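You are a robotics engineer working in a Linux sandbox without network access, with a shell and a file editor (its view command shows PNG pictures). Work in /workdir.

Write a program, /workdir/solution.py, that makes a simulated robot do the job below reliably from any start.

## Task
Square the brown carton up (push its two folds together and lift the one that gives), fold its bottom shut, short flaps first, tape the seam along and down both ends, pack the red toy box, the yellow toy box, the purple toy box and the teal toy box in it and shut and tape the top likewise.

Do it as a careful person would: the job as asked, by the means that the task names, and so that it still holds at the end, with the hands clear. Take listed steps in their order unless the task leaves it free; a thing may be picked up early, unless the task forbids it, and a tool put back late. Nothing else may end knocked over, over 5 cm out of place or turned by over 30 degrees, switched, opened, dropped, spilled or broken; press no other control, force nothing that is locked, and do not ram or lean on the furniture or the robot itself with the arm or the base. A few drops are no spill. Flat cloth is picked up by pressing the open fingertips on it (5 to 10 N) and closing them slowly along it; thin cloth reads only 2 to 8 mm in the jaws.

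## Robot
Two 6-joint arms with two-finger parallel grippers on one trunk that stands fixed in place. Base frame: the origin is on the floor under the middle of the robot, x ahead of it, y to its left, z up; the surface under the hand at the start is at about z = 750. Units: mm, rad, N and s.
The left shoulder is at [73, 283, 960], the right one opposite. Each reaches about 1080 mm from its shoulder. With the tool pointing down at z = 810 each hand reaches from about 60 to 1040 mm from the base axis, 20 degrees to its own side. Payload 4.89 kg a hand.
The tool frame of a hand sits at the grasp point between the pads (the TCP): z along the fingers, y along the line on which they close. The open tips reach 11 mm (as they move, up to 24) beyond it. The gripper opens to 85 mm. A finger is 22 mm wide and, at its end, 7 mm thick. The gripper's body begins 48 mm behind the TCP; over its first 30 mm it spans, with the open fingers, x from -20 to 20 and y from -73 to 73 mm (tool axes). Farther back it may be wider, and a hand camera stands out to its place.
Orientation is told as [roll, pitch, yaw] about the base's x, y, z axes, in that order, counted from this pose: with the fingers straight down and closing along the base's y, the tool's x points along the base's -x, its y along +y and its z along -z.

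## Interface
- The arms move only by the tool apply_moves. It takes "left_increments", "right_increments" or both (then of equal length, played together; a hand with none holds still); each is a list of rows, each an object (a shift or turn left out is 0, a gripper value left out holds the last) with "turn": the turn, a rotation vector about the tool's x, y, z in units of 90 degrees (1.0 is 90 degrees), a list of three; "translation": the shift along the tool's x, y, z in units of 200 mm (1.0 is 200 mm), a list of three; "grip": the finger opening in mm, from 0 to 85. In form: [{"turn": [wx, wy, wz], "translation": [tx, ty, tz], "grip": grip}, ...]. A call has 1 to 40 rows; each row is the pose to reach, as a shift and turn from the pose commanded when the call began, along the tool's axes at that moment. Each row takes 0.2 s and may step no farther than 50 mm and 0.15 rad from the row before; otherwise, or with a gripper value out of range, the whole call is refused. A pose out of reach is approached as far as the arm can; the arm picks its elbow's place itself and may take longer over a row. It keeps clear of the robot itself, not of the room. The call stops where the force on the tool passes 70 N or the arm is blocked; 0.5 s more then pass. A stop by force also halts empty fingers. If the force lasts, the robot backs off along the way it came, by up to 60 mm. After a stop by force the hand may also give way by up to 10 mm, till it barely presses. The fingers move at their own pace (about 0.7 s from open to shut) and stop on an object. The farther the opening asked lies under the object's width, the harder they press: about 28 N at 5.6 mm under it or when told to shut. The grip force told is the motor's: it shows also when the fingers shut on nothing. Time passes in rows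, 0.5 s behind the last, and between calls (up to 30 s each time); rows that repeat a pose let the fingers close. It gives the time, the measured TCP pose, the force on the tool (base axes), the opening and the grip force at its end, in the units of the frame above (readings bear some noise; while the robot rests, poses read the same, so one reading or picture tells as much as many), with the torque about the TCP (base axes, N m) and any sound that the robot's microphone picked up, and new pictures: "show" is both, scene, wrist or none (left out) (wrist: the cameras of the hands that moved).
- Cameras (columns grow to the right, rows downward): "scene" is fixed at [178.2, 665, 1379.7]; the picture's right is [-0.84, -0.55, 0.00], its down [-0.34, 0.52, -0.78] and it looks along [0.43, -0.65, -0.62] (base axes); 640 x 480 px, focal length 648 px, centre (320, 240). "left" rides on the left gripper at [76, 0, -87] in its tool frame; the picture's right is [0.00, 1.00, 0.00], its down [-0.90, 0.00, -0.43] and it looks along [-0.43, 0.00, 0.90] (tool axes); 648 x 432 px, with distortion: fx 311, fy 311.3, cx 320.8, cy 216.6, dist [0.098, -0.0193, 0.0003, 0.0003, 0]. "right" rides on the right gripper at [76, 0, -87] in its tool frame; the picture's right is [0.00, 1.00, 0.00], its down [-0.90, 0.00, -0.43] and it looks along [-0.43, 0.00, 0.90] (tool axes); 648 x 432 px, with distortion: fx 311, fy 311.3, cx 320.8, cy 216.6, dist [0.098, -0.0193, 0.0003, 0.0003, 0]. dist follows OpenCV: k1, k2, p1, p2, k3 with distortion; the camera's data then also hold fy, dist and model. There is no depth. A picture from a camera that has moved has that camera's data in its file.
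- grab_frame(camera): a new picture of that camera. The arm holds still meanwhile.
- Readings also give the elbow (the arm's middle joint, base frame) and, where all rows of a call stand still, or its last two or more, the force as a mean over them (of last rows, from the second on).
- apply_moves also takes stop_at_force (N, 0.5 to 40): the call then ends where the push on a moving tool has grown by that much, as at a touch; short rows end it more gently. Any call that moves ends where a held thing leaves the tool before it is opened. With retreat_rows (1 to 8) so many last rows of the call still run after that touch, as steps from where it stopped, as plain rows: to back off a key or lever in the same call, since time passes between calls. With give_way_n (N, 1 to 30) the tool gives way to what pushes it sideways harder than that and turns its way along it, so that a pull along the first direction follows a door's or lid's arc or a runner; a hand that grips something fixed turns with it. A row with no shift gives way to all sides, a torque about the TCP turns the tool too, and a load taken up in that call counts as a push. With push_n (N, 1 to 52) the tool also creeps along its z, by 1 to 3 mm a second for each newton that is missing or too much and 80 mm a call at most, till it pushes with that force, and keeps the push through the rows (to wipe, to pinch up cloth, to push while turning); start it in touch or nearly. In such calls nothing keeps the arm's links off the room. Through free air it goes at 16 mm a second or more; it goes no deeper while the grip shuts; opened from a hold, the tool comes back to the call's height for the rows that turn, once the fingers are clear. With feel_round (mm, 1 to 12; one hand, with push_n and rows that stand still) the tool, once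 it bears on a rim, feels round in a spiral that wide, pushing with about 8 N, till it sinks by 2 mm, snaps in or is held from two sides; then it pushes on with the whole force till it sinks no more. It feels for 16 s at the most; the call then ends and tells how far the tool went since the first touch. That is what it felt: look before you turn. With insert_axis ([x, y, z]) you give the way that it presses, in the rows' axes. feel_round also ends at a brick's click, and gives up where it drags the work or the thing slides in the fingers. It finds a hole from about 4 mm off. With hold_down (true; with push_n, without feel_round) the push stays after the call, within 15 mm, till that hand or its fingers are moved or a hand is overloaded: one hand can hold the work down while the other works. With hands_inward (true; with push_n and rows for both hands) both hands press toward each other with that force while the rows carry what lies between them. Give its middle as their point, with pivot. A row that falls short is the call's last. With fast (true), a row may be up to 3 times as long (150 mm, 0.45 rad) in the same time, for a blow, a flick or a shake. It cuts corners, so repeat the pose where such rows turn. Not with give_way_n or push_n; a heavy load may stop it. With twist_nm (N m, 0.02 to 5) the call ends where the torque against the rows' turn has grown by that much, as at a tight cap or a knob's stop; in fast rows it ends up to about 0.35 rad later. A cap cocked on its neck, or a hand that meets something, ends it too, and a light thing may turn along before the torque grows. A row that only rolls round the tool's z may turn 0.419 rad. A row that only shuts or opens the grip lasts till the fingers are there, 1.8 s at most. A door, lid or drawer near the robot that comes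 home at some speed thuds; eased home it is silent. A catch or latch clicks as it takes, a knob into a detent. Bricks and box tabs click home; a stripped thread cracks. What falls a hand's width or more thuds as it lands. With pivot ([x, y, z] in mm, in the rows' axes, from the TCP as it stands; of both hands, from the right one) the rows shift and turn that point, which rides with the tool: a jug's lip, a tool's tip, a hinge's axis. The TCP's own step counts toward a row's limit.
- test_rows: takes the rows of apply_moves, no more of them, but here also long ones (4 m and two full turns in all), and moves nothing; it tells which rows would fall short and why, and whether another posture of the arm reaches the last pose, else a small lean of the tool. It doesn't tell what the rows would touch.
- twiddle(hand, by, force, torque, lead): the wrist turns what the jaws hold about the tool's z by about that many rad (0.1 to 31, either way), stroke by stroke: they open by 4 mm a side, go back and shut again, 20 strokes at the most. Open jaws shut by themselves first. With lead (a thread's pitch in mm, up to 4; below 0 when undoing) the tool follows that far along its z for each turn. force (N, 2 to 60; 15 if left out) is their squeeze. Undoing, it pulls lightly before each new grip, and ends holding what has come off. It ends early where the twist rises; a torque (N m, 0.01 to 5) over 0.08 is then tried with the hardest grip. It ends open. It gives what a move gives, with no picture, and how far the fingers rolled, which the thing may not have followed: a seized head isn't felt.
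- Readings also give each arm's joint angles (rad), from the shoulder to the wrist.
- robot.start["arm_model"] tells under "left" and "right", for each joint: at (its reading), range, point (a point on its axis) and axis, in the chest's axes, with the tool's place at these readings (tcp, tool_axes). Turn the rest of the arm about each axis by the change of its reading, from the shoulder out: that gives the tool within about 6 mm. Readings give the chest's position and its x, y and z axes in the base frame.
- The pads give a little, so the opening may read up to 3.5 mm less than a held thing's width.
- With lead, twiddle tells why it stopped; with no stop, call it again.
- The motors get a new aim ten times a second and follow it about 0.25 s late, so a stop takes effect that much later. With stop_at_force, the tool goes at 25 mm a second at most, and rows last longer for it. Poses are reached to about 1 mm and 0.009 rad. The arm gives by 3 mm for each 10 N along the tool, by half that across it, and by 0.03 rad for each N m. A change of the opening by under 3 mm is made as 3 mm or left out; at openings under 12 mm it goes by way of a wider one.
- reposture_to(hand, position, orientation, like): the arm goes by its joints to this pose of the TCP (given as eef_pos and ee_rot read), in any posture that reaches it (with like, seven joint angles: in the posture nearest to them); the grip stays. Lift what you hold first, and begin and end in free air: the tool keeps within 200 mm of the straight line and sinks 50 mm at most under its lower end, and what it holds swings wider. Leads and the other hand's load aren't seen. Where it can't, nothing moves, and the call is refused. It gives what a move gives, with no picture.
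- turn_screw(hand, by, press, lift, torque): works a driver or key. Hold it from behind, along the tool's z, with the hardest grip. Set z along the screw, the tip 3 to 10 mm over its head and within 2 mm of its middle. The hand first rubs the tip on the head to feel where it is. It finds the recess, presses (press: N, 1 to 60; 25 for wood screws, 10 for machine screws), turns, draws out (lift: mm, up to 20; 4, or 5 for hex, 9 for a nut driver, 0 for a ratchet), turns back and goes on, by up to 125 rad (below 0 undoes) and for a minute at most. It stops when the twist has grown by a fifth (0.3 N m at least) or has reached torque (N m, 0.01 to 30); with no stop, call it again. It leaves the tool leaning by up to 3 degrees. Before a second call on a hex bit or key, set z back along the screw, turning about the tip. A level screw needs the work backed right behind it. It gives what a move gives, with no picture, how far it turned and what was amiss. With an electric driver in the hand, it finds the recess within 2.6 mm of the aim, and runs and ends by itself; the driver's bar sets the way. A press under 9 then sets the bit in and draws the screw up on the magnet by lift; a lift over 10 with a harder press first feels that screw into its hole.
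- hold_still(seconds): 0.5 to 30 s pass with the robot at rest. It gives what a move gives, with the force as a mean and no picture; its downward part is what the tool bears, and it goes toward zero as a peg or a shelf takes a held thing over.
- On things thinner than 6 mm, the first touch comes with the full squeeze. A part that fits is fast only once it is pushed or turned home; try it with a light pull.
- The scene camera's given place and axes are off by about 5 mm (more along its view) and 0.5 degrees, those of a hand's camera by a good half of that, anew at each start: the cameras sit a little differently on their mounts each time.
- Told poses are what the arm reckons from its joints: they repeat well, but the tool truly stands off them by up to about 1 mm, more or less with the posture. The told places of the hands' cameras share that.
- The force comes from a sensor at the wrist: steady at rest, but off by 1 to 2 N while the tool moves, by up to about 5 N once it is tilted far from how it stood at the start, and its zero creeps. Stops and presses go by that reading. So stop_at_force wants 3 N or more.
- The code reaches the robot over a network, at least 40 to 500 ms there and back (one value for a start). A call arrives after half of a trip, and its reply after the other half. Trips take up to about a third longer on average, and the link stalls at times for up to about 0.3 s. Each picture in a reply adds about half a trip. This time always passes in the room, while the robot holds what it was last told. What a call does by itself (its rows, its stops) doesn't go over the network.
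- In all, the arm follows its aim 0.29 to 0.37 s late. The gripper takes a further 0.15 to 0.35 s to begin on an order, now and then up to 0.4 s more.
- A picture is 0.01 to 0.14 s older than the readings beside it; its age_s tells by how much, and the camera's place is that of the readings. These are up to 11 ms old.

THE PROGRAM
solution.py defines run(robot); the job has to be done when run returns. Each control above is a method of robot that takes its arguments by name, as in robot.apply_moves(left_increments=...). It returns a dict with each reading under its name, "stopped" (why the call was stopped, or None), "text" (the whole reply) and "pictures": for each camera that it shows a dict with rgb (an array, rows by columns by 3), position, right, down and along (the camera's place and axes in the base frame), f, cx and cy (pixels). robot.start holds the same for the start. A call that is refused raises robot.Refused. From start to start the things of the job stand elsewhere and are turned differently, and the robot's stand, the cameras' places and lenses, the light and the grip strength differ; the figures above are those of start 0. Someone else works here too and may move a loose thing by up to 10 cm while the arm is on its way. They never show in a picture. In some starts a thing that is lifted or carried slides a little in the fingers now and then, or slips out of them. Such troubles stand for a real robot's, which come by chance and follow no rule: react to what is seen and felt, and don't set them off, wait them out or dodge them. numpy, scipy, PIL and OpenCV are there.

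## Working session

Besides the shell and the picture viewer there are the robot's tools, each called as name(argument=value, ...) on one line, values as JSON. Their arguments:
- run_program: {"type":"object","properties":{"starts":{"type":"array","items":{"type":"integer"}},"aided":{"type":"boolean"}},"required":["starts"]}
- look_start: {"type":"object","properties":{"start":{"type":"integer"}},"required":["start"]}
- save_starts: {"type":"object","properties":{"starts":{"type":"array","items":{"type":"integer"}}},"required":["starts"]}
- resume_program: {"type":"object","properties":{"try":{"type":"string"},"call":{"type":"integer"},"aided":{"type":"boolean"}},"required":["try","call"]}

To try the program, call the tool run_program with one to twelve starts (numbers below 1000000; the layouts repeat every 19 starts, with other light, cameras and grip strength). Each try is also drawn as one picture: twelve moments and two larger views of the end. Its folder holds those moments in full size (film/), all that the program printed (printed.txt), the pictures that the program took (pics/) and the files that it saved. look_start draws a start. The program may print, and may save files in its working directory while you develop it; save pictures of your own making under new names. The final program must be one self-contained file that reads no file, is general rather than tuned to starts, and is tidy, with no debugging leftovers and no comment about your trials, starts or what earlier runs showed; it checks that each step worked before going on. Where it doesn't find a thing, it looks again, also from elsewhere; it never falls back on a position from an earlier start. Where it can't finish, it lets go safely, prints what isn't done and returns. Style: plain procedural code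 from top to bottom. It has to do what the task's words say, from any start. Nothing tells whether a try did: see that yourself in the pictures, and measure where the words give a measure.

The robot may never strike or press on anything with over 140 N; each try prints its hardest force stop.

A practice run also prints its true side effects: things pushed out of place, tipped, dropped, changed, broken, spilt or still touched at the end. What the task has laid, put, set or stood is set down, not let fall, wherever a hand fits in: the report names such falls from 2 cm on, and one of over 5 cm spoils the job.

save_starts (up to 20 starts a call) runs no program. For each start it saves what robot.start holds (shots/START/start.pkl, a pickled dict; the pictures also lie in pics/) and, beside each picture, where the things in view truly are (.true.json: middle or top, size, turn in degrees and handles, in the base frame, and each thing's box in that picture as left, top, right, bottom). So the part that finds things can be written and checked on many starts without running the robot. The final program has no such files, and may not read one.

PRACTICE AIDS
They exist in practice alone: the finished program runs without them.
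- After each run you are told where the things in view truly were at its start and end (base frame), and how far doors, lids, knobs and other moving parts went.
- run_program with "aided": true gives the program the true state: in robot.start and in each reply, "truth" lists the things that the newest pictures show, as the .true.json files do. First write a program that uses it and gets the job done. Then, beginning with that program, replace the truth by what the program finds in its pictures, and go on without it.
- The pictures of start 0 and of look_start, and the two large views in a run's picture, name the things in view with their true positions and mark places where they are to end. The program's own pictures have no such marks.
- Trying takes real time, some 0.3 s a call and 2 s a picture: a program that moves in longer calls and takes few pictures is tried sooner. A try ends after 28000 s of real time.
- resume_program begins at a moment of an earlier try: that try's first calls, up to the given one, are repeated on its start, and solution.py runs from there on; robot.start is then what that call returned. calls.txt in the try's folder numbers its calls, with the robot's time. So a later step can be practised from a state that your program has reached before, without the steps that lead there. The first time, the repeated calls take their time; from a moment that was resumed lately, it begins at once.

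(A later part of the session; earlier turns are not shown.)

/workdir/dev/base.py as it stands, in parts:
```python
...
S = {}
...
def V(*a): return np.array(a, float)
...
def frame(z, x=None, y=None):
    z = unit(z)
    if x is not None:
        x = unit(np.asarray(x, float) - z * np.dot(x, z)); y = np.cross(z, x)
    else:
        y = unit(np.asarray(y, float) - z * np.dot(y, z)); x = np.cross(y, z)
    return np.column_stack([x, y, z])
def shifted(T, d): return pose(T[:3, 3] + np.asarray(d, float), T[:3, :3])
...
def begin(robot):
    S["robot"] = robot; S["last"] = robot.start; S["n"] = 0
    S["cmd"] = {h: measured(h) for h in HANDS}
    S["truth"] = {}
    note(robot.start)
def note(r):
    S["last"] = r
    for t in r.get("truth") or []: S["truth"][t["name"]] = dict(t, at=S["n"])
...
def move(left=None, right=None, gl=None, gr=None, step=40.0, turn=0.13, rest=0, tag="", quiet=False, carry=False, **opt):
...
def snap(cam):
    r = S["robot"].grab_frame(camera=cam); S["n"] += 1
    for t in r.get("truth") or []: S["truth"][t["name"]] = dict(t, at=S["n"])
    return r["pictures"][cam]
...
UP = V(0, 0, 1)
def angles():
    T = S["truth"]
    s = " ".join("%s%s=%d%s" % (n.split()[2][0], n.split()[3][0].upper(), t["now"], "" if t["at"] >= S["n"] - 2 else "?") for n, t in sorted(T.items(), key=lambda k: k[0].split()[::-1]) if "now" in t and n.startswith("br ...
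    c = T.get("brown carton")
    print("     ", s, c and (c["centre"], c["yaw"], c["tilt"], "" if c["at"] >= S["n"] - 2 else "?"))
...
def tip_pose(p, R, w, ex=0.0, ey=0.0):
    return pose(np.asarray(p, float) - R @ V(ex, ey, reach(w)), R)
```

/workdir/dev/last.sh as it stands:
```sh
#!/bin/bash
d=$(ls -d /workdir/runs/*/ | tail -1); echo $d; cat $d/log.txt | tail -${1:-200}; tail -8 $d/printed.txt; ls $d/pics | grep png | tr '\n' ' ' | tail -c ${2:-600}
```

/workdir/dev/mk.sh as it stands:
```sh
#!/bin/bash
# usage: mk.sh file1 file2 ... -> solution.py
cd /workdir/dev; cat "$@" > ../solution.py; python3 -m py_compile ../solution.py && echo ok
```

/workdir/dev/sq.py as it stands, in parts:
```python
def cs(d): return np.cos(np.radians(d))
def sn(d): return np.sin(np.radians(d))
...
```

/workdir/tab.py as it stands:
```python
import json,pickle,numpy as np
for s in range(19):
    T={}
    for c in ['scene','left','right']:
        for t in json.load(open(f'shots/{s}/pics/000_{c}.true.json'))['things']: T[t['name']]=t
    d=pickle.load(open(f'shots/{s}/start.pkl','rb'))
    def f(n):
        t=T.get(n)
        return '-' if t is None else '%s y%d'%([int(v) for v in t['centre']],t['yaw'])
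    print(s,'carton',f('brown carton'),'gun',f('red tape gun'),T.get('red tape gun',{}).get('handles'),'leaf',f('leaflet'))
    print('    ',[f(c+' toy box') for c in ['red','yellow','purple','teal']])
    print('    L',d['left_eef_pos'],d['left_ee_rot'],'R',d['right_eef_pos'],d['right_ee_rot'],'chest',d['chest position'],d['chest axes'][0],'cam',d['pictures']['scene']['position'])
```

View /workdir/start0/pics/000_scene.png

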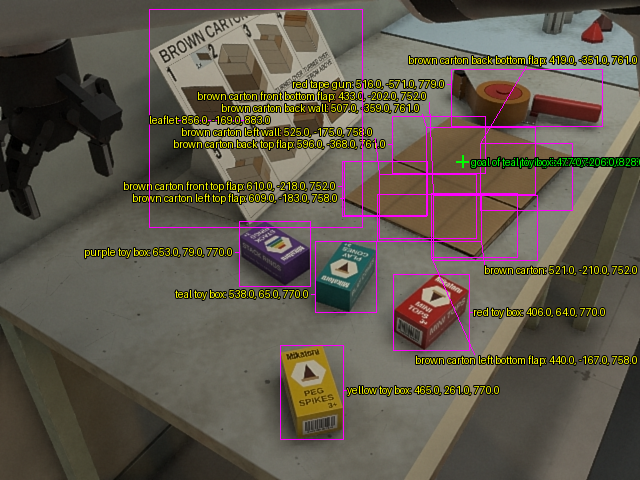

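```bash
cd /workdir; ls view runs; cat runs/011_start1/log.txt | tail -50; cat runs/011_start1/calls.txt | tail -30; cat dev/vis.py; cat dev/mont.py
```

```text
runs:
002_start16
003_start0
004_start0
005_start1
006_start1
007_start1
008_start6
009_start1
010_start1
011_start1
012_start1

view:
a.png
b.png
m1.png
m2.png
s0.png
#1 t=3.4 over | L 487,-31,924 e0.4/0.3 F0.1,0.4,-0.4 w0.0 | R 487,-440,919 e0.6/0.3 F0.3,0.1,0.6 w0.0
#2 t=5.1 down | L 487,-31,794 e0.2/0.2 F0.7,0.3,-0.4 w0.0 | R 486,-439,794 e0.9/0.4 F-0.1,-0.1,0.8 w0.0
#3 t=7.5 in | L 487,-37,776 e1.4/0.3 F0.1,5.2,0.0 w0.0 | R 487,-428,776 e1.9/0.4 F0.0,-5.2,0.6 w0.0
#4 t=14.6 pop | R 487,-383,883 e1.3/0.2 F0.7,-2.6,1.2 w0.0
      bB=0 fB=0 lB=0 rB=0 bT=0 fT=0 lT=0 bW=136 lW=43 rW=43 ([487.0, -160.0, 754.0], -90.0, 1, '')
#5 t=18.0 crease | L 487,-29,778 e0.5/0.1 F0.6,0.1,-0.2 w0.0 | R 487,-269,928 e0.6/0.2 F0.9,-0.7,2.0 w0.0
      bB=0 fB=0 lB=0 rB=0 bT=0 fT=0 lT=0 bW=88 lW=91 rW=91 ([487.0, -163.0, 752.0], -90.0, 0, '')
#6 t=21.8 back | L 487,-38,776 e0.6/0.2 F-0.1,0.8,0.2 w0.0 | R 487,-416,846 e0.5/0.3 F0.1,0.6,0.7 w0.0
      bB=0 fB=0 lB=0 rB=0 bT=0 fT=0 lT=0 bW=147 lW=32 rW=32 ([487.0, -161.0, 752.0], -90.0, 0, '')
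#7 t=26.1 vee over | R 487,-395,903 e0.3/0.2 F-0.4,-0.7,-0.7 w45.6
#8 t=29.4 vee | R 487,-385,835 e2.5/0.3 F-0.7,-7.2,2.5 w46.7
      bB=0 fB=0 lB=0 rB=0 bT=0 fT=0 lT=0 rT=0 bW=152 lW=27 rW=27 ([487.0, -158.0, 752.0], -90.0, 0, '')
#9 t=35.0 vee 90 | L 487,-167,777 e1.9/0.5 F0.3,3.4,0.5 w0.0 | R 488,-400,916 e2.5/0.5 F-0.9,-2.6,6.6 w47.9
      bB=0 fB=0 lB=0 rB=0 bT=0 fT=0 lT=0 rT=0 bW=88 lW=91 rW=91 ([488.0, -300.0, 755.0], -90.0, 2, '')
#10 t=37.4 press | R 488,-400,916 e6.5/0.5 F-2.2,-2.3,16.3 w47.5
      bB=0 fB=0 lB=0 rB=0 bT=0 fT=0 lT=0 rT=0 bW=88 lW=91 rW=91 ([488.0, -300.0, 755.0], -90.0, 2, '')
#11 t=40.1 left away | L 487,41,974 e0.4/0.3 F-0.3,0.1,-0.3 w0.0 | R 488,-400,916 e5.4/0.8 F-2.2,-1.6,13.9 w46.7
      bB=0 fB=0 lB=0 rB=0 bT=0 fT=0 lT=0 rT=0 bW=89 lW=90 rW=90 ([488.0, -299.0, 752.0], -90.0, 0, '')
#12 t=43.1 to 120 (cont) | R 487,-323,895 e0.0/0.0 F-1.3,-0.5,1.8 w45.6 STOP: stopped in row 10 (right hand): the held thing left the tool; the commanded pose is now the measured one
#13 t=44.5 to 120 | R 487,-323,895 e0.8/0.3 F-0.5,-0.7,1.5 w45.6
      bB=0 fB=0 lB=0 rB=0 bT=0 fT=0 lT=0 rT=0 bW=56 lW=123 rW=123 ([488.0, -296.0, 752.0], -90.0, 0, '')
#14 t=49.6 to 160 | R 492,-268,871 e0.0/0.0 F-1.7,-5.3,21.4 w60.4 STOP: stopped in row 16 (right hand): the force on the tool passed its limit at 83 N (the readings are from after the stop); the commanded pose is now the m TXT: stops so far: 1, the hardest at 83 N
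      bB=0 fB=0 lB=0 rB=0 bT=0 fT=0? lT=0 rT=0 bW=45 lW=135 rW=135 ([493.0, -272.0, 752.0], -90.0, 0, '')
#15 t=53.0 to 110 (cont) | R 485,-300,876 e0.0/0.0 F-0.7,-1.2,0.7 w46.7 STOP: stopped in row 12 (right hand): the held thing left the tool; the commanded pose is now the measured one TXT: stops so far: 1, the hardest at 83 N
#16 t=56.0 to 110 | R 487,-346,905 e1.3/0.3 F-1.1,0.8,2.6 w45.6 TXT: stops so far: 1, the hardest at 83 N
      bB=0 fB=0 lB=0 rB=0 bT=0 fT=0? lT=0 rT=0 bW=66 lW=113 rW=113 ([488.0, -279.0, 752.0], -90.0, 0, '')
#17 t=59.2 to 90 | R 487,-399,915 e4.1/0.6 F-2.1,0.2,9.1 w46.4 TXT: stops so far: 1, the hardest at 83 N
      bB=0 fB=0 lB=0 rB=0 bT=0 fT=0? lT=0 rT=0 bW=86 lW=93 rW=93 ([488.0, -279.0, 752.0], -90.0, 0, '')
#18 t=63.5 off | R 487,-414,993 e0.5/0.3 F-0.3,-0.1,-0.9 w45.2 TXT: stops so far: 1, the hardest at 83 N
      bB=0 fB=0 lB=0 rB=0 bT=0 fT=0? lT=0 rT=0 bW=88 lW=91 rW=91 ([488.0, -279.0, 752.0], -90.0, 0, '')
#19 t=72.5  | R 487,-414,993 e0.5/0.3 F-0.4,-0.4,-0.9 w45.2 TXT: stops so far: 1, the hardest at 83 N
      bB=0 fB=0 lB=0 rB=0 bT=0 fT=0? lT=0 rT=0 bW=88 lW=91 rW=91 ([488.0, -279.0, 752.0], -90.0, 0, '')
1 3.4 s apply_moves
2 5.1 s apply_moves
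3 7.5 s apply_moves
4 14.6 s apply_moves
5 18.0 s apply_moves
6 21.8 s apply_moves
7 26.1 s apply_moves
8 29.4 s apply_moves
9 35.0 s apply_moves
10 37.4 s apply_moves
11 40.1 s apply_moves
12 43.1 s apply_moves
13 44.5 s apply_moves
14 49.6 s apply_moves
15 53.0 s apply_moves
16 56.0 s apply_moves
17 59.2 s apply_moves
18 63.5 s apply_moves
19 72.5 s apply_moves
import numpy as np, cv2, json
def load(path):
    c=json.load(open(path.replace('.png','.json')))
    c={k:(np.array(v,float) if isinstance(v,list) else v) for k,v in c.items()}
    c['rgb']=cv2.imread(path)[:,:,::-1].copy()
    return c
def project(c,P):
    d=np.asarray(P,float)-c['position']
    z=d@c['along']; x=(d@c['right'])/z; y=(d@c['down'])/z
    if 'dist' in c:
        k1,k2,p1,p2,k3=c['dist']; r2=x*x+y*y; f=1+k1*r2+k2*r2**2+k3*r2**3
        x,y=x*f+2*p1*x*y+p2*(r2+2*x*x),y*f+p1*(r2+2*y*y)+2*p2*x*y
    return np.stack([c['cx']+c['f']*x,c['cy']+c.get('fy',c['f'])*y],-1)
def ray(c,uv):
    K=np.array([[c['f'],0,c['cx']],[0,c.get('fy',c['f']),c['cy']],[0,0,1]])
    n=cv2.undistortPoints(np.array(uv,float).reshape(-1,1,2),K,c.get('dist',np.zeros(5))).reshape(-1,2)
    return n[:,:1]*c['right']+n[:,1:]*c['down']+c['along']
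def onz(c,uv,z):
    d=ray(c,uv); return c['position']+d*((z-c['position'][2])/d[:,2])[:,None]
def ortho(c,o,u,v,ur,vr,s,grid=10):
    U,Vv=np.meshgrid(np.arange(ur[0],ur[1],1/s),np.arange(vr[1],vr[0],-1/s))
    P=np.asarray(o)+U[...,None]*u+Vv[...,None]*v
    m=project(c,P).astype(np.float32)
    im=cv2.remap(c['rgb'],m[...,0],m[...,1],cv2.INTER_CUBIC)
    im=np.clip(im*1.5,0,255).astype(np.uint8)
    if grid:
        ov=im.copy()
        for a in range(int(np.ceil(ur[0]/grid))*grid,ur[1],grid):
            x=int((a-ur[0])*s); cv2.line(ov,(x,0),(x,im.shape[0]),(0,255,255),1); cv2.putText(im,str(a),(x+1,10),0,.35,(255,255,0));cv2.putText(ov,str(a),(x+1,10),0,.35,(255,255,0))
        for a in range(int(np.ceil(vr[0]/grid))*grid,vr[1],grid):
            y=int((vr[1]-a)*s); cv2.line(ov,(0,y),(im.shape[1],y),(0,255,255),1); cv2.putText(im,str(a),(1,y-1),0,.35,(255,255,0));cv2.putText(ov,str(a),(1,y-1),0,.35,(255,255,0))
        im=cv2.addWeighted(im,.75,ov,.25,0)
    return im
def save(n,im): cv2.imwrite('/workdir/view/'+n+'.png',im[:,:,::-1])
import sys,glob
from PIL import Image, ImageDraw
# mont.py out cols scale files...
out,cols,sc=sys.argv[1],int(sys.argv[2]),float(sys.argv[3])
fs=sys.argv[4:]
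ims=[Image.open(f).convert('RGB') for f in fs]
w=int(max(i.width for i in ims)*sc);h=int(max(i.height for i in ims)*sc)
W=Image.new('RGB',(w*cols,h*((len(ims)+cols-1)//cols)))
for k,(i,f) in enumerate(zip(ims,fs)):
    i=i.resize((int(i.width*sc),int(i.height*sc)),Image.LANCZOS)
    ImageDraw.Draw(i).text((3,3),f.split('/')[-1],fill=(255,255,0))
    W.paste(i,((k%cols)*w,(k//cols)*h))
W.save('/workdir/view/'+out+'.png')
```

```bash
cd /workdir; cat dev/model.py; cat dev/p1.py; python3 tab.py | head -60
```

```text
import numpy as np, pickle, cv2
from base import V, unit, rot, pose, frame, shifted, about, blend, gap, reach, R0, UP, down, Rot, view_pose
AM = pickle.load(open('/workdir/shots/0/start.pkl', 'rb'))['arm_model']
CH = V(0, 0, 960)
J = [0, 1, 3, 4, 5, 6]
HOME = {h: np.array(AM[h]['at'])[J] for h in AM}
RANGE = np.array(AM['left']['range'])[J]
def chain(h, q):
    m = AM[h]; T = np.eye(4); out = []
    for k, j in enumerate(J):
        p = np.array(m['point'][j]) + CH; R = Rot.from_rotvec(unit(m['axis'][j]) * (q[k] - m['at'][j])).as_matrix()
        out.append((T[:3, :3] @ p + T[:3, 3], T[:3, :3] @ unit(m['axis'][j])))
        T = T @ pose(p - R @ p, R)
    return out, T @ pose(np.array(m['tcp']) + CH, np.array(m['tool_axes']).T)
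def ik(h, T, q):
    q = q.copy()
    for it in range(40):
        c, F = chain(h, q)
        e = np.r_[(T[:3, 3] - F[:3, 3]) / 300, Rot.from_matrix(T[:3, :3] @ F[:3, :3].T).as_rotvec()]
        if np.abs(e).max() < 2e-4: break
        Jm = np.array([np.r_[np.cross(a, F[:3, 3] - p) / 300, a] for p, a in c]).T
        d = Jm.T @ np.linalg.solve(Jm @ Jm.T + 1e-4 * np.eye(6), e)
        q = np.clip(q + d * min(1, 0.3 / np.abs(d).max()), RANGE[:, 0], RANGE[:, 1])
    return q, np.abs(e).max()
def follow(h, Ts, q=None):
    q = HOME[h] if q is None else q
    for T in Ts if isinstance(Ts, list) else [Ts]:
        A = chain(h, q)[1]; d, a = gap(A, T); n = int(max(d / 80, a / 0.25)) + 1
        for i in range(n): q, e = ik(h, blend(A, T, (i + 1) / n), q)
    return q, e
def spheres(h, q):
    c, F = chain(h, q); z = F[:3, 2]; wc = F[:3, 3] - 242 * z
    side = unit(c[1][0] - c[0][0]); el_in = c[2][0] + side * 131
    segs = [(c[1][0], el_in, 56), (el_in + side * 20, c[2][0], 58), (c[2][0], c[3][0], 43), (c[3][0] - side * 15, c[4][0], 45),
            (c[4][0] - unit(wc - c[4][0]) * 15, wc, 45), (wc - 15 * z, wc + 105 * z, 42)]
    return np.array([np.r_[a + (b - a) * t, r] for a, b, r in segs for t in np.linspace(0, 1, int(np.linalg.norm(b - a) / 25) + 2)])
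def boxpts(c, half, R=np.eye(3), s=5.0):
    g = np.stack(np.meshgrid(*[np.linspace(-x, x, max(2, int(2 * x / s) + 1)) for x in half], indexing='ij'), -1).reshape(-1, 3)
    g = g[(np.abs(np.abs(g) - half) < 1e-6).any(1)]
    return g @ R.T + c
def link(a, b, hx, ht):
    a, b = V(0, *a), V(0, *b)
    return boxpts((a + b) / 2, V(hx, ht, np.linalg.norm(b - a) / 2 + ht * .6), frame(b - a, x=[1, 0, 0]))
_G = {}
def gripper(w):
    if w not in _G:
        r = reach(w); y = w / 2
        k = np.interp(w, [0, 58, 85], [55, 63, 64]), -np.interp(w, [0, 58, 85], [63, 80, 87])
        pad = boxpts(V(0, y + 3.5, r - 18.7), V(11, 3.5, 18.7), s=3.5)
        rest = np.vstack([boxpts(V(0, y + 9.5, r - 25), V(11, 2.5, 18)), link((y + 9, r - 46), (y + 25, r - 48), 14, 6),
                          link((y + 25, r - 48), k, 15, 6.5), link(k, (31, -88), 12, 6), link((y + 9, r - 46), (13, -80), 19, 5)])
        m = V(1, -1, 1); t = np.linspace(0, 2 * np.pi, 40)
        body = np.vstack([boxpts(V(0, 0, -75), V(15, 25, 27)), boxpts(V(-45, 0, -100), V(12, 19, 20))] +
                         [np.c_[38 * np.cos(t), 38 * np.sin(t), 0 * t - d] for d in range(98, 156, 6)])
        cam = np.vstack([boxpts(V(82, 0, -101), V(14, 21, 12.5), rot([0, 1, 0], -25.5)), boxpts(V(54, 0, -117), V(18, 10, 4), rot([0, 1, 0], -25))])
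        _G[w] = {'pad': np.vstack([pad, pad * m]), 'fing': np.vstack([rest, rest * m]), 'body': body, 'cam': cam}
    return _G[w]
def tf(T, P): return P @ T[:3, :3].T + T[:3, 3]
def sdf(box, P):
    T, half = box; d = np.abs((P - T[:3, 3]) @ T[:3, :3]) - half
    return np.linalg.norm(np.maximum(d, 0), axis=1) + np.minimum(d.max(1), 0)
def carton(T, fl={}):
    """T: centre of the walls; x along the long walls, z to the working end. fl: angles by name (L+ L- S+ S-, lower case for the other end)."""
    B = {}
    for n, nrm, dist, wid, hh in (('L+', V(0, 1, 0), 73.5, 110, 50.5), ('L-', V(0, -1, 0), 73.5, 110, 50.5), ('S+', V(1, 0, 0), 108.5, 75, 47), ('S-', V(-1, 0, 0), 108.5, 75, 47)):
        B['wall' + n] = (T @ pose(nrm * dist, frame(nrm, y=UP)), V(wid, hh, 1.5))
        for sg, nm in ((1, n), (-1, n.lower())):
            a = np.radians(fl.get(nm, 0)); d = sg * UP * np.cos(a) - nrm * np.sin(a)
            B[nm] = (T @ pose(nrm * dist + sg * UP * hh + d * 37, frame(nrm * np.cos(a) + sg * UP * np.sin(a), y=d)), V(wid - 4, 37, 1.5))
    return B
def table(x0=300, yaw=0): 
    R = rot(UP, yaw); return {'table': (pose(R @ V(x0 + 350, 0, 730), R), V(350, 2000, 20)), 'stand': (pose(V(50, 0, 770), np.eye(3)), V(100, 520, 25))}
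def hand_cloud(h, q, w):
    F = chain(h, q)[1]; parts = {k: np.c_[tf(F, P), np.zeros(len(P))] for k, P in gripper(w).items()}
    parts['arm'] = spheres(h, q); return parts
def near(parts, boxes, lim=15):
    out = []
    for k, P in parts.items():
        for n, b in boxes.items():
            d = (sdf(b, P[:, :3]) - P[:, 3]).min()
            if d < lim: out.append('%s-%s:%.0f' % (k, n, d))
    return ' '.join(out)
def between(A, B):
    from scipy.spatial.distance import cdist
    best = (1e9, '')
    for ka, a in A.items():
        for kb, b in B.items():
            a2, b2 = (a if ka == 'arm' else a[::3]), (b if kb == 'arm' else b[::3])
            best = min(best, (round((cdist(a2[:, :3], b2[:, :3]) - a2[:, 3:] - b2[:, 3]).min()), ka + '-' + kb))
    return best
def draw(name, clouds, boxes, centre, s=0.9, size=560):
    ims = []
    for r, u in ((V(0, -1, 0), V(1, 0, 0)), (V(0, -1, 0), UP), (V(1, 0, 0), UP)):
        im = np.full((size, size, 3), 255, np.uint8); px = lambda P: np.c_[size / 2 + s * (P - centre) @ r, size / 2 - s * (P - centre) @ u].astype(int)
        for parts, col in zip(clouds, ((200, 0, 0), (0, 0, 200), (0, 150, 0))):
            for k, P in parts.items():
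                for p, rr in zip(px(P[:, :3]), P[:, 3]): cv2.circle(im, tuple(p.tolist()), int(rr * s), col, 1 if rr else -1)
        for n, (T, half) in boxes.items():
            c = px(tf(T, np.array([[i, j, k] for i in (-1, 1) for j in (-1, 1) for k in (-1, 1)]) * half))
            for i in range(8):
                for b in (1, 2, 4):
                    if not i & b: cv2.line(im, tuple(c[i].tolist()), tuple(c[i | b].tolist()), (0, 90, 150), 1)
        ims.append(im)
    cv2.imwrite('/workdir/view/%s.png' % name, np.hstack(ims))
from model import *
# tube lying, bottom toward the robot
def test(cx, cy, x0, yaw, tilt, roll, ztip, r=55, phis=(0,45,90,110), cyaw=0):
    Rz=rot(UP,cyaw); T = pose(V(cx, cy, 825), Rz@frame([-1,0,0], x=[0,1,0]))
    for ph in phis:
        p=np.radians(ph); tip=V(cx,cy,0)+Rz@(V(-47,108.5,ztip)+r*V(-np.cos(p),-np.sin(p),0)+8*V(-np.sin(p),np.cos(p),0))
        z=Rz@V(np.cos(np.radians(yaw))*np.cos(np.radians(tilt)),-np.sin(np.radians(yaw))*np.cos(np.radians(tilt)),-np.sin(np.radians(tilt)))
        R=frame(z,x=UP)@rot(UP,roll); P=pose(tip-24*z,R)
        q,e=follow('left',P); B=carton(T,{'S+':ph}); B.update(table(x0))
        print(ph,np.degrees(q).round(),'%.3f'%e,near(hand_cloud('left',q,0),B,8))
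for a in ((20,35,-90,772),(35,35,-90,772),(35,30,-90,780),(50,30,-90,780)):
    print(a); test(487,-160,300,*a,phis=(0,45,90,120)); test(400,-160,200,*a,phis=(0,120))
0 carton [521, -210, 752] y-95 gun [516, -571, 779] y10 [[427.0, -604.0, 779.0]] leaf [856, -169, 883] y-85
     ['[406, 64, 770] y171', '[465, 261, 770] y-133', '[653, 79, 770] y80', '[538, 65, 770] y9']
    L [702.6, 344.8, 1016.3] [0.0, 0.0, 0.0] R [589.8, -280.7, 1086.2] [0.0, 0.0, 0.0] chest [0.1, -0.0, 960.0] [1.0, 0.0, 0.0] cam [ 178.2  665.  1379.7]
1 carton [487, -160, 752] y-90 gun [516, -571, 779] y10 [[427.0, -604.0, 779.0]] leaf [821, -235, 883] y-90
     ['[440, 224, 770] y-95', '[604, 19, 770] y106', '[596, 206, 770] y90', '[382, 90, 770] y116']
    L [666.8, 261.0, 1073.3] [0.0, 0.0, 0.0] R [632.2, -306.4, 1038.5] [0.002, 0.001, 0.002] chest [-0.0, 0.3, 960.0] [1.0, 0.0004, 0.0] cam [ 131.7  649.6 1344.4]
2 carton [465, -271, 752] y-82 gun - None leaf -
     ['[378, -39, 770] y-92', '[462, 96, 770] y48', '[540, -29, 770] y79', '[649, 79, 770] y26']
    L [556.6, 65.3, 1083.2] [0.0, 0.0, 0.0] R [489.4, -388.3, 989.4] [0.0, 0.0, 0.0] chest [-0.1, 0.4, 960.1] [1.0, 0.0004, 0.0] cam [ 264.  -847.  1446.5]
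3 carton [775, -152, 752] y-75 gun - None leaf [926, 88, 883] y-56
     ['[541, 104, 770] y-135', '[677, 7, 770] y-73', '[452, 15, 770] y-52', '[504, 224, 770] y-70']
    L [623.0, 181.0, 982.4] [0.0, -0.002, 0.0] R [524.0, -198.4, 1086.9] [0.0, 0.002, -0.002] chest [-0.0, 0.0, 960.1] [1.0, 0.0, 0.0] cam [ 768.2 -634.2 1637.3]
4 carton - gun [416, -521, 779] y10 [[327.0, -554.0, 779.0]] leaf [739, -169, 883] y-93
     ['[310, 65, 770] y-115', '[419, 76, 770] y177', '[533, 90, 770] y84', '[342, 206, 770] y155']
    L [595.8, 291.5, 1044.5] [0.0, -0.002, 0.002] R [644.2, -363.1, 1058.6] [-0.004, -0.002, 0.0] chest [0.1, -0.1, 960.0] [1.0, 0.0004, 0.0] cam [  -14.6 -1018.7  1634.3]
5 carton [444, -149, 752] y-71 gun - None leaf [738, -251, 883] y-89
     ['[330, 66, 770] y-94', '[444, 250, 770] y33', '[617, 23, 770] y-65', '[486, 86, 770] y90']
    L [527.6, 189.0, 1067.1] [0.0, 0.0, 0.0] R [527.8, -188.1, 1043.4] [0.0, 0.0, 0.0] chest [-0.1, -0.2, 959.9] [1.0, 0.0, 0.0] cam [ 182.9 -660.8 1526.6]
6 carton [510, -54, 752] y-92 gun - None leaf [774, -198, 883] y-84
     ['[322, 28, 770] y135', '[376, 206, 770] y180', '[678, 137, 770] y-10', '[519, 148, 770] y70']
    L [649.9, 299.6, 998.2] [0.0, 0.0, 0.0] R [578.2, -172.5, 1033.5] [0.0, 0.0, 0.0] chest [0.0, 0.2, 959.9] [1.0, 0.0, 0.0] cam [  18.4  623.6 1386.1]
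7 carton [460, -100, 752] y-74 gun [466, -471, 779] y10 [[377.0, -504.0, 779.0]] leaf [756, -64, 883] y-82
     ['[521, 105, 770] y-41', '[398, 238, 770] y49', '[642, 247, 770] y-167', '[549, 276, 770] y173']
    L [514.8, 294.9, 995.5] [0.002, -0.002, -0.002] R [662.2, -183.5, 989.1] [0.0, 0.0, 0.0] chest [-0.0, 0.1, 960.0] [1.0, 0.0, 0.0] cam [  69.5  452.3 1561.5]
8 carton - gun - None leaf [721, -185, 883] y-90
     ['[555, 46, 770] y6', '[300, 249, 770] y137', '[438, 100, 770] y4', '[506, 238, 770] y-137']
    L [542.5, 286.5, 982.9] [0.0, 0.0, 0.004] R [587.1, -172.2, 1042.9] [0.0, -0.002, 0.0] chest [-0.2, -0.0, 959.9] [1.0, 0.0, 0.0] cam [   4.1 -691.9 1410.5]
9 carton - gun - None leaf [773, -161, 883] y-87
     ['[671, 181, 770] y99', '[377, 320, 770] y-117', '[495, 147, 770] y-45', '[602, 314, 770] y74']
    L [680.4, 408.2, 1069.1] [0.0, 0.0, 0.0] R [558.8, -43.5, 1084.7] [0.0, 0.0, 0.0] chest [-0.1, -0.0, 960.0] [1.0, 0.0, 0.0] cam [ 311.7 -668.  1528.1]
10 carton - gun [416, -571, 779] y10 [[327.0, -604.0, 779.0]] leaf [675, -203, 883] y-75
     ['[265, 11, 770] y23', '[477, 18, 770] y180', '[604, 97, 770] y-120', '[466, 199, 770] y54']
    L [540.5, 148.3, 1073.8] [0.0, 0.0, 0.0] R [661.0, -345.0, 1048.2] [0.0, 0.002, 0.0] chest [-0.1, -0.0, 960.0] [1.0, 0.0004, 0.0] cam [ 256.1 -738.5 1484.4]
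11 carton - gun - None leaf [836, -131, 883] y-82
     ['[446, 94, 770] y92', '[454, 290, 770] y-174', '[594, 130, 770] y112', '[560, 254, 770] y172']
    L [667.6, 435.6, 1079.9] [0.0, 0.0, 0.0] R [642.3, -209.3, 1055.0] [0.0, 0.0, 0.0] chest [-0.1, 0.1, 959.9] [1.0, 0.0, 0.0] cam [ 146.1 -649.9 1481.2]
12 carton [434, -29, 752] y-69 gun - None leaf [799, -202, 883] y-88
     ['[601, 167, 770] y-44', '[619, 32, 770] y-136', '[482, 322, 770] y144', '[351, 270, 770] y75']
    L [623.7, 421.5, 1069.0] [0.0, -0.001, 0.0] R [548.4, -117.8, 1065.2] [0.0, -0.001, 0.0] chest [-0.0, 0.1, 960.2] [1.0, 0.0, 0.0] cam [ -45.7 1038.  1631.7]
13 carton - gun [416, -471, 779] y10 [[327.0, -504.0, 779.0]] leaf [768, -4, 883] y-89
     ['[410, 137, 770] y-122', '[337, 294, 770] y101', '[540, 225, 770] y-178', '[280, 166, 770] y-136']
    L [540.2, 460.5, 1041.7] [0.0, 0.0, 0.002] R [626.5, -169.0, 990.8] [0.003, 0.002, 0.004] chest [-0.0, -0.1, 959.7] [1.0, 0.0004, 0.0] cam [ -95.6 -536.3 1448.1]
14 carton [537, -260, 752] y-90 gun - None leaf -
     ['[452, -73, 770] y-14', '[466, 83, 770] y56', '[697, -98, 770] y-178', '[618, 134, 770] y141']
    L [542.5, 141.6, 1081.0] [0.0, 0.0, 0.0] R [512.4, -319.4, 1023.0] [0.0, -0.002, 0.0] chest [0.0, -0.1, 960.0] [1.0, 0.0, 0.0] cam [ 113.9 -742.1 1487. ]
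15 carton [497, -259, 752] y-55 gun - None leaf [863, -187, 883] y-92
     ['[469, 94, 770] y-107', '[451, -46, 770] y-155', '[642, -26, 770] y-106', '[595, 115, 770] y86']
    L [616.5, 108.2, 1022.2] [0.0, 0.0, 0.0] R [521.2, -286.6, 1065.4] [0.004, 0.0, 0.0] chest [0.1, 0.1, 960.1] [1.0, 0.0, 0.0] cam [ -22.9 -669.7 1411.8]
16 carton [737, -164, 752] y-41 gun [1016, -428, 779] y55 [[977.0, -514.0, 779.0]] leaf [993, 66, 883] y-42
     ['[537, -128, 770] y-35', '[397, 3, 770] y156', '[622, 18, 770] y-15', '[719, 171, 770] y132']
    L [605.2, 142.7, 999.5] [0.0, -0.002, 0.0] R [667.5, -338.4, 1034.3] [0.0, 0.0, 0.0] chest [-0.0, 0.0, 960.0] [1.0, 0.0, 0.0] cam [ 101.7 -119.  1620.3]
17 carton [503, -231, 752] y-96 gun - None leaf -
     ['[506, -50, 770] y77', '[446, 60, 770] y70', '[580, 76, 770] y98', '[665, 220, 770] y-146']
    L [548.4, 116.4, 1089.8] [0.0, 0.002, 0.002] R [560.8, -304.1, 1085.9] [0.001, -0.002, 0.0] chest [0.2, -0.1, 960.1] [1.0, 0.0004, 0.0] cam [  57.3 -609.  1533.5]
18 carton [446, -108, 752] y-101 gun - None leaf [771, -185, 883] y-90
     ['[481, 73, 770] y-25', '[333, 246, 770] y55', '[636, 169, 770] y30', '[519, 245, 770] y-30']
    L [542.9, 273.4, 1041.3] [0.0, 0.0, 0.002] R [570.6, -220.6, 1000.3] [0.0, 0.0, 0.0] chest [0.1, -0.2, 959.8] [1.0, 0.0, 0.0] cam [ 101.9 -697.3 1438.7]
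```

```bash
cd /workdir; ls runs/00[2-8]*/pics | grep png | head -80 | tr '\n' ' '; cat shots/1/pics/000_scene.true.json | head -c 5000
```

```text
000_left.png 000_right.png 000_scene.png 000_left.png 000_right.png 000_scene.png 001_right.png 002_right.png 005_right.png 008_right.png 009_right.png 012_right.png 000_left.png 000_right.png 000_scene.png 002_left.png 002_right.png 002_scene.png 008_right.png 008_scene.png 000_left.png 000_right.png 000_scene.png 002_left.png 002_right.png 002_scene.png 008_right.png 008_scene.png 009_left.png 009_right.png 009_scene.png 010_left.png 010_right.png 010_scene.png 011_left.png 011_right.png 011_scene.png 012_left.png 012_right.png 012_scene.png 013_left.png 013_right.png 013_scene.png 014_left.png 014_right.png 014_scene.png 015_right.png 015_scene.png 016_right.png 016_scene.png 000_left.png 000_right.png 000_scene.png 009_scene.png 010_scene.png 011_scene.png 012_scene.png 013_scene.png 014_scene.png 015_scene.png 016_left.png 016_right.png 016_scene.png 017_left.png 017_right.png 017_scene.png 018_left.png 018_right.png 018_scene.png 019_left.png 019_right.png 019_scene.png 020_right.png 020_scene.png 021_right.png 021_scene.png 021_left.png 021_right.png 021_scene.png 022_scene.png {"time_s": 0.0, "things": [{"name": "brown carton", "centre": [487.0, -160.0, 752.0], "size": [220.0, 101.0, 4.0], "yaw": -90.0, "tilt": 0, "foot_top_z": [750.0, 753.0], "box": [324, 243, 423, 296]}, {"name": "red toy box", "centre": [440.0, 224.0, 770.0], "size": [52.0, 96.0, 40.0], "yaw": -95.0, "tilt": 0, "foot_top_z": [750.0, 790.0], "box": [235, 364, 326, 449]}, {"name": "brown carton inside", "top": [442.0, -160.0, 828.0], "size": [208.0, 138.0], "yaw": -90.0}, {"name": "yellow toy box", "centre": [604.0, 19.0, 770.0], "size": [52.0, 96.0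, 40.0], "yaw": 106.0, "tilt": 0, "foot_top_z": [750.0, 790.0], "box": [228, 252, 299, 301]}, {"name": "purple toy box", "centre": [596.0, 206.0, 770.0], "size": [52.0, 96.0, 40.0], "yaw": 90.0, "tilt": 0, "foot_top_z": [750.0, 790.0], "box": [146, 317, 231, 387]}, {"name": "teal toy box", "centre": [382.0, 90.0, 770.0], "size": [52.0, 96.0, 40.0], "yaw": 116.0, "tilt": 0, "foot_top_z": [750.0, 790.0], "box": [336, 328, 413, 381]}, {"name": "leaflet", "centre": [821.0, -235.0, 883.0], "size": [420.0, 193.0, 265.0], "yaw": -90.0, "tilt": 0, "foot_top_z": [750.0, 1015.0], "box": [128, 24, 340, 251]}, {"name": "brown carton back top flap", "centre": [576.0, -310.0, 761.0], "handles": [[606.0, -310.0, 761.0]], "moves": "turns", "axis": [0.0, 1.0, 0.0], "pivot": [538.0, -310.0, 761.0], "now": 0.0, "shut_open": [90.0, 0.0], "box": [330, 169, 415, 227]}, {"name": "brown carton back wall", "centre": [487.0, -310.0, 761.0], "moves": "turns", "axis": [-1.0, 0.0, 0.0], "pivot": [487.0, -420.0, 759.0], "now": 178.0, "shut_open": [90.0, 0.0], "box": [366, 177, 465, 244]}, {"name": "brown carton front top flap", "centre": [576.0, -160.0, 752.0], "handles": [[606.0, -160.0, 752.0]], "moves": "turns", "axis": [0.0, -1.0, 0.0], "pivot": [538.0, -160.0, 752.0], "now": 0.0, "shut_open": [90.0, 0.0], "box": [289, 217, 366, 275]}, {"name": "brown carton left top flap", "centre": [572.0, -125.0, 758.0], "handles": [[602.0, -125.0, 758.0]], "moves": "turns", "axis": [0.0, 1.0, -0.03], "pivot": [534.0, -125.0, 758.0], "now": 0.0, "shut_open": [90.0, 0.0], "box": [287, 217, 368, 273]}, {"name": "brown carton back bottom flap", "centre": [398.0, -310.0, 761.0], "handles": [[369.0, -345.0, 761.0]], "moves": "turns", "axis": [0.0, -1.0, 0.0], "pivot": [436.0, -310.0, 761.0], "now": 0.0, "shut_open":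 [90.0, 0.0], "box": [422, 190, 503, 256]}, {"name": "brown carton left wall", "centre": [487.0, -125.0, 758.0], "moves": "turns", "axis": [-1.0, 0.0, 0.0], "pivot": [487.0, -200.0, 759.0], "now": 2.0, "shut_open": [90.0, 0.0], "box": [326, 228, 419, 293]}, {"name": "red tape gun", "centre": [516.0, -571.0, 779.0], "size": [307.0, 125.0, 58.0], "yaw": 10.0, "tilt": 0, "foot_top_z": [750.0, 808.0], "handles": [[427.0, -604.0, 779.0]], "box": [390, 114, 530, 165]}, {"name": "brown carton front bottom flap", "centre": [398.0, -160.0, 752.0], "handles": [[368.0, -124.0, 752.0]], "moves": "turns", "axis": [0.0, 1.0, 0.0], "pivot": [436.0, -160.0, 752.0], "now": 0.0, "shut_open": [90.0, 0.0], "box": [383, 240, 477, 311]}, {"name": "brown carton left bottom flap", "centre": [402.0, -125.0, 758.0], "handles": [[372.0, -149.0, 759.0]], "moves": "turns", "axis": [0.0, -1.0, 0.03], "pivot": [440.0, -125.0, 758.0], "now": 0.0, "shut_open": [90.0, 0.0], "box": [381, 243, 461, 308]}]}
```

```bash
cd /workdir; python3 dev/mont.py m1 2 1.0 runs/003_start0/pics/001_right.png runs/003_start0/pics/002_right.png runs/003_start0/pics/005_right.png runs/003_start0/pics/008_right.png runs/003_start0/pics/009_right.png runs/003_start0/pics/012_right.png; ls runs/008_start6/pics runs/007_start1/pics | grep png | tr '\n' ' '
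```

```text
021_left.png 021_right.png 021_scene.png 022_scene.png 023_scene.png 024_left.png 024_scene.png 025_right.png 025_scene.png 028_right.png 028_scene.png 030_right.png 030_scene.png 035_right.png 035_scene.png 039_right.png 039_scene.png 042_right.png 042_scene.png 045_right.png 045_scene.png 048_right.png 048_scene.png 051_right.png 051_scene.png 056_right.png 056_scene.png 000_left.png 000_right.png 000_scene.png 005_left.png 007_left.png 010_left.png 012_left.png 015_left.png 017_left.png 
```

View /workdir/view/m1.png

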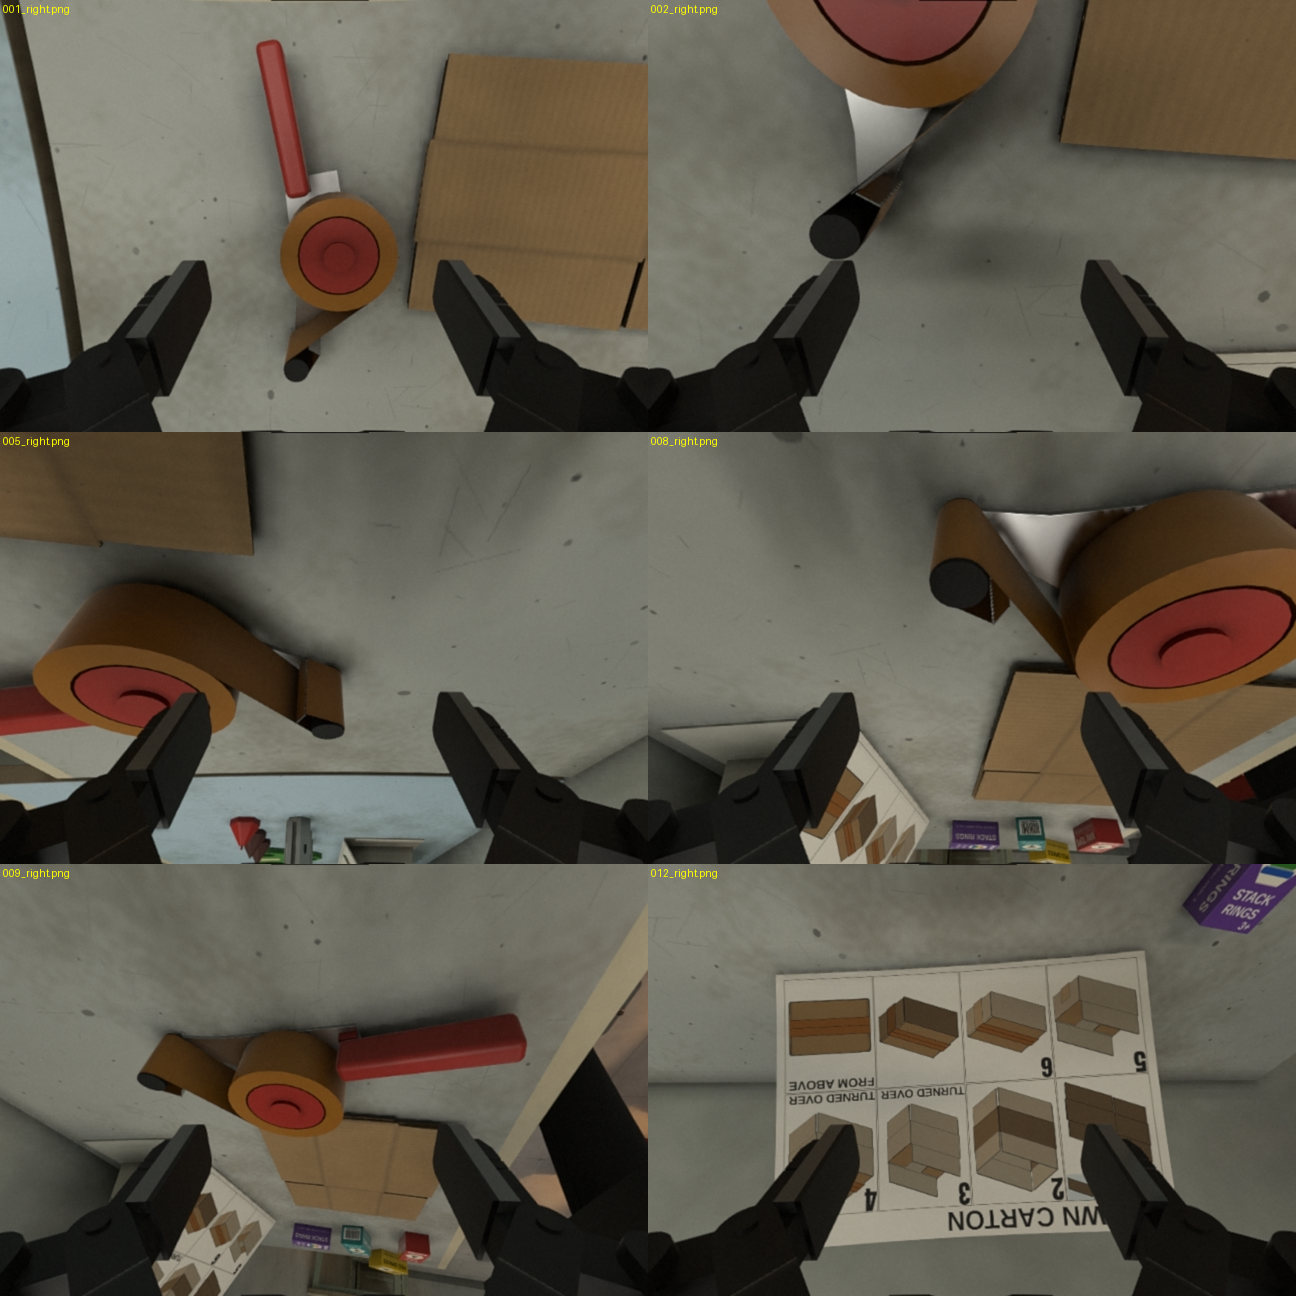

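```bash
cd /workdir/dev; cat > e7.py <<'EOF'
def run(robot):
    begin(robot)
    e = V(0, -1, 0); h = np.cross(UP, e); W = 45
    S["cmd"]["right"] = shifted(S["cmd"]["right"], -4.5 * UP)
    def vee(th, dz=0):
        c0 = S["truth"]["brown carton"]["centre"]; F = V(488, c0[1] + 110, 750)
        tau = 25
        M = frame(-e * sn(tau) - UP * cs(tau), x=-h)
        c = V(220 + 150 * cs(th), 6 + 150 * sn(th)); ey = np.sign(M[:, 1] @ -e) * W / 2
        back = W * cs(25) + W * sn(25) * np.tan(np.radians(np.clip(90 - th, 0, 25)))
        return tip_pose(F + e * (c[0] - back + 1) + UP * (c[1] + dz), M, W, ey=ey)
    snap("scene"); snap("right"); angles()
    move(right=[vee(t, -8 if t < 115 else -5) for t in np.linspace(90, 122, 9)], step=10, tag="to 122", show="both", rest=2); angles()
    move(right=[vee(t, -3) for t in np.linspace(122, 130, 4)], step=10, tag="to 130", show="both", rest=2); angles()
    move(right=[vee(t, -3) for t in np.linspace(130, 140, 8)], step=10, tag="to 140", show="both", stop_at_force=6); angles()
    for t in (125, 115, 105, 95, 85, 75):
        move(right=[vee(t+5, 0), vee(t, 0)], step=10, tag="back %d" % t, show="both", rest=2); angles()
    move(right=[shifted(S["cmd"]["right"], 80 * UP)], step=10, tag="off", show="both", rest=2); angles()
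    note(robot.hold_still(seconds=30)); snap("scene"); snap("right"); angles()
EOF
./mk.sh base.py sq.py e7.py
```

```text
ok
```

resume_program(try="011_start1", call=11, aided=true)

```text
start 1: the program ran to its end; ended at 104 s after 17 calls; force stops 0; side effects: none; picture: runs/013_start1/film.png
truly, at the start (base frame, mm): brown carton middle [487.0, -160.0, 752.0], turned -90.0 degrees; red toy box middle [440.0, 224.0, 770.0], turned -95.0 degrees; brown carton inside top [442.0, -160.0, 828.0], turned -90.0 degrees; yellow toy box middle [604.0, 19.0, 770.0], turned 106.0 degrees; purple toy box middle [596.0, 206.0, 770.0], turned 90.0 degrees; teal toy box middle [382.0, 90.0, 770.0], turned 116.0 degrees; leaflet middle [821.0, -235.0, 883.0], turned -90.0 degrees; brown carton back top flap middle [576.0, -310.0, 761.0], turned to 0.0 degrees (shut 90.0, open 0.0); brown carton back wall middle [487.0, -310.0, 761.0], turned to 178.0 degrees (shut 90.0, open 0.0); brown carton front top flap middle [576.0, -160.0, 752.0], turned to 0.0 degrees (shut 90.0, open 0.0); brown carton left top flap middle [572.0, -125.0, 758.0], turned to 0.0 degrees (shut 90.0, open 0.0); brown carton back bottom flap middle [398.0, -310.0, 761.0], turned to 0.0 degrees (shut 90.0, open 0.0); brown carton left wall middle [487.0, -125.0, 758.0], turned to 2.0 degrees (shut 90.0, open 0.0); red tape gun middle [516.0, -571.0, 779.0], turned 10.0 degrees; brown carton front bottom flap middle [398.0, -160.0, 752.0], turned to 0.0 degrees (shut 90.0, open 0.0); brown carton left bottom flap middle [402.0, -125.0, 758.0], turned to 0.0 degrees (shut 90.0, open 0.0)
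truly, at the end (base frame, mm): brown carton middle [489.0, -247.0, 752.0], turned -90.0 degrees; red toy box middle [440.0, 224.0, 770.0], turned -95.0 degrees; yellow toy box middle [604.0, 19.0, 770.0], turned 106.0 degrees; purple toy box middle [596.0, 206.0, 770.0], turned 90.0 degrees; teal toy box middle [382.0, 90.0, 770.0], turned 116.0 degrees; brown carton back wall middle [489.0, -278.0, 902.0], turned to 102.1 degrees (shut 90.0, open 0.0); brown carton back bottom flap middle [401.0, -278.0, 902.0], turned to 0.0 degrees (shut 90.0, open 0.0); brown carton back top flap middle [578.0, -278.0, 902.0], turned to 0.0 degrees (shut 90.0, open 0.0); brown carton right wall middle [489.0, -374.0, 827.0], turned to 77.9 degrees (shut 90.0, open 0.0); brown carton right bottom flap middle [404.0, -374.0, 826.0], turned to -0.0 degrees (shut 90.0, open 0.0); brown carton right top flap middle [574.0, -374.0, 826.0], turned to -0.0 degrees (shut 90.0, open 0.0); brown carton left wall middle [490.0, -150.0, 827.0], turned to 77.9 degrees (shut 90.0, open 0.0); brown carton left bottom flap middle [405.0, -150.0, 827.0], turned to 0.0 degrees (shut 90.0, open 0.0); brown carton left top flap middle [574.0, -150.0, 827.0], turned to 0.0 degrees (shut 90.0, open 0.0); red tape gun middle [516.0, -571.0, 779.0], turned 10.0 degrees; brown carton front bottom flap middle [401.0, -247.0, 752.0], turned to 0.1 degrees (shut 90.0, open 0.0)
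truly, parts that move: brown carton back top flap turns from 90 (shut) to 0 (open) degrees: 0 at the start, 0 to 0 on the way, 0 at the end; brown carton back wall turns from 90 (shut) to 0 (open) degrees: 178 at the start, 45.9 to 178 on the way, 102.1 at the end; brown carton front top flap turns from 90 (shut) to 0 (open) degrees: 0 at the start, 0 to 0.1 on the way, 0.1 at the end; brown carton left top flap turns from 90 (shut) to 0 (open) degrees: 0 at the start, 0 to 0 on the way, 0 at the end; brown carton back bottom flap turns from 90 (shut) to 0 (open) degrees: 0 at the start, 0 to 0 on the way, 0 at the end; brown carton left wall turns from 90 (shut) to 0 (open) degrees: 2 at the start, 2 to 134.1 on the way, 77.9 at the end; brown carton front bottom flap turns from 90 (shut) to 0 (open) degrees: 0 at the start, 0 to 0.1 on the way, 0.1 at the end; brown carton left bottom flap turns from 90 (shut) to 0 (open) degrees: 0 at the start, 0 to 0 on the way, 0 at the end
```

```bash
/workdir/dev/last.sh 60 100
```

```text
/workdir/runs/013_start1/
      bB=0 fB=0 lB=0 rB=0 bT=0 fT=0 rT=0 bW=89 lW=90 rW=90 ([488.0, -299.0, 752.0], -90.0, 0, '')
#3 t=43.1 to 122 (cont) | R 488,-392,916 e0.0/0.0 F-1.0,-1.5,2.9 w46.4 STOP: stopped in row 3 (right hand): the held thing left the tool; the commanded pose is now the measured one
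#4 t=45.3 to 122 (cont) | R 489,-378,914 e0.0/0.0 F-0.6,-0.9,5.5 w45.6 STOP: stopped in row 3 (right hand): the held thing left the tool; the commanded pose is now the measured one
#5 t=50.0 to 122 | R 488,-320,887 e1.7/0.1 F-0.6,-1.3,0.5 w45.2
      bB=0 fB=0 lB=0 rB=0 bT=0 fT=0 lT=0 rT=0 bW=53 lW=126 rW=126 ([489.0, -295.0, 752.0], -90.0, 0, '')
#6 t=52.4 to 130 | R 488,-299,876 e2.2/0.1 F-0.5,-1.1,0.5 w45.2
      bB=0 fB=0 lB=0 rB=0 bT=0 fT=0? lT=0 rT=0 bW=46 lW=134 rW=134 ([489.0, -286.0, 752.0], -90.0, 0, '')
#7 t=54.6 to 140 | R 488,-287,874 e0.0/0.0 F0.0,0.0,0.9 w45.6 STOP: stopped in row 4 (right hand): touch
      bB=0 fB=0 lB=0 rB=0 bT=0 fT=0? lT=0 rT=0 bW=45 lW=134 rW=134 ([489.0, -272.0, 752.0], -90.0, 0, '')
#8 t=57.0 back 125 | R 488,-286,889 e0.7/0.1 F-1.0,0.0,0.7 w45.6
      bB=0 fB=0 lB=0 rB=0 bT=0 fT=0? lT=0 rT=0 bW=55 lW=125 rW=125 ([489.0, -258.0, 752.0], -90.0, 0, '')
#9 t=59.2 back 115 | R 488,-294,902 e0.4/0.1 F-0.7,-0.4,-0.3 w45.2
      bB=0 fB=0 lB=0 rB=0 bT=0 fT=0? lT=0 rT=0 bW=64 lW=115 rW=115 ([489.0, -249.0, 752.0], -90.0, 0, '')
#10 t=61.4 back 105 | R 488,-310,911 e0.5/0.1 F-0.6,-1.0,0.0 w45.2
      bB=0 fB=0 lB=0 rB=0 bT=0 fT=0? lT=0 rT=0 bW=73 lW=106 rW=106 ([489.0, -247.0, 752.0], -90.0, 0, '')
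#11 t=63.8 back 95 | R 488,-334,916 e0.3/0.1 F-0.5,-0.6,0.0 w45.2
      bB=0 fB=0 lB=0 rB=0 bT=0 fT=0? lT=0 rT=0 bW=83 lW=96 rW=96 ([489.0, -247.0, 752.0], -90.0, 0, '')
#12 t=66.2 back 85 | R 488,-359,916 e0.8/0.3 F0.1,-0.3,2.0 w45.6
      bB=0 fB=0 lB=0 rB=0 bT=0 fT=0 lT=0 rT=0 bW=93 lW=86 rW=86 ([489.0, -247.0, 752.0], -90.0, 0, '')
#13 t=68.6 back 75 | R 488,-381,913 e2.1/0.2 F-2.2,-1.8,5.7 w46.0
      bB=0 fB=0 lB=0 rB=0 bT=0 fT=0 lT=0 rT=0 bW=101 lW=78 rW=78 ([489.0, -247.0, 752.0], -90.0, 0, '')
#14 t=71.7 off | R 488,-380,991 e0.5/0.3 F-0.4,-0.5,-1.1 w45.2
      bB=0 fB=0 lB=0 rB=0 bT=0 fT=0 lT=0 rT=0 bW=102 lW=77 rW=77 ([489.0, -247.0, 752.0], -90.0, 0, '')
      bB=0 fB=0 lB=0 rB=0 bT=0 fT=0? lT=0 rT=0 bW=102 lW=77 rW=77 ([489.0, -247.0, 752.0], -90.0, 0, '')
g 030_scene.png 031_right.png 031_scene.png 032_right.png 032_scene.png 035_scene.png 036_right.png 
```

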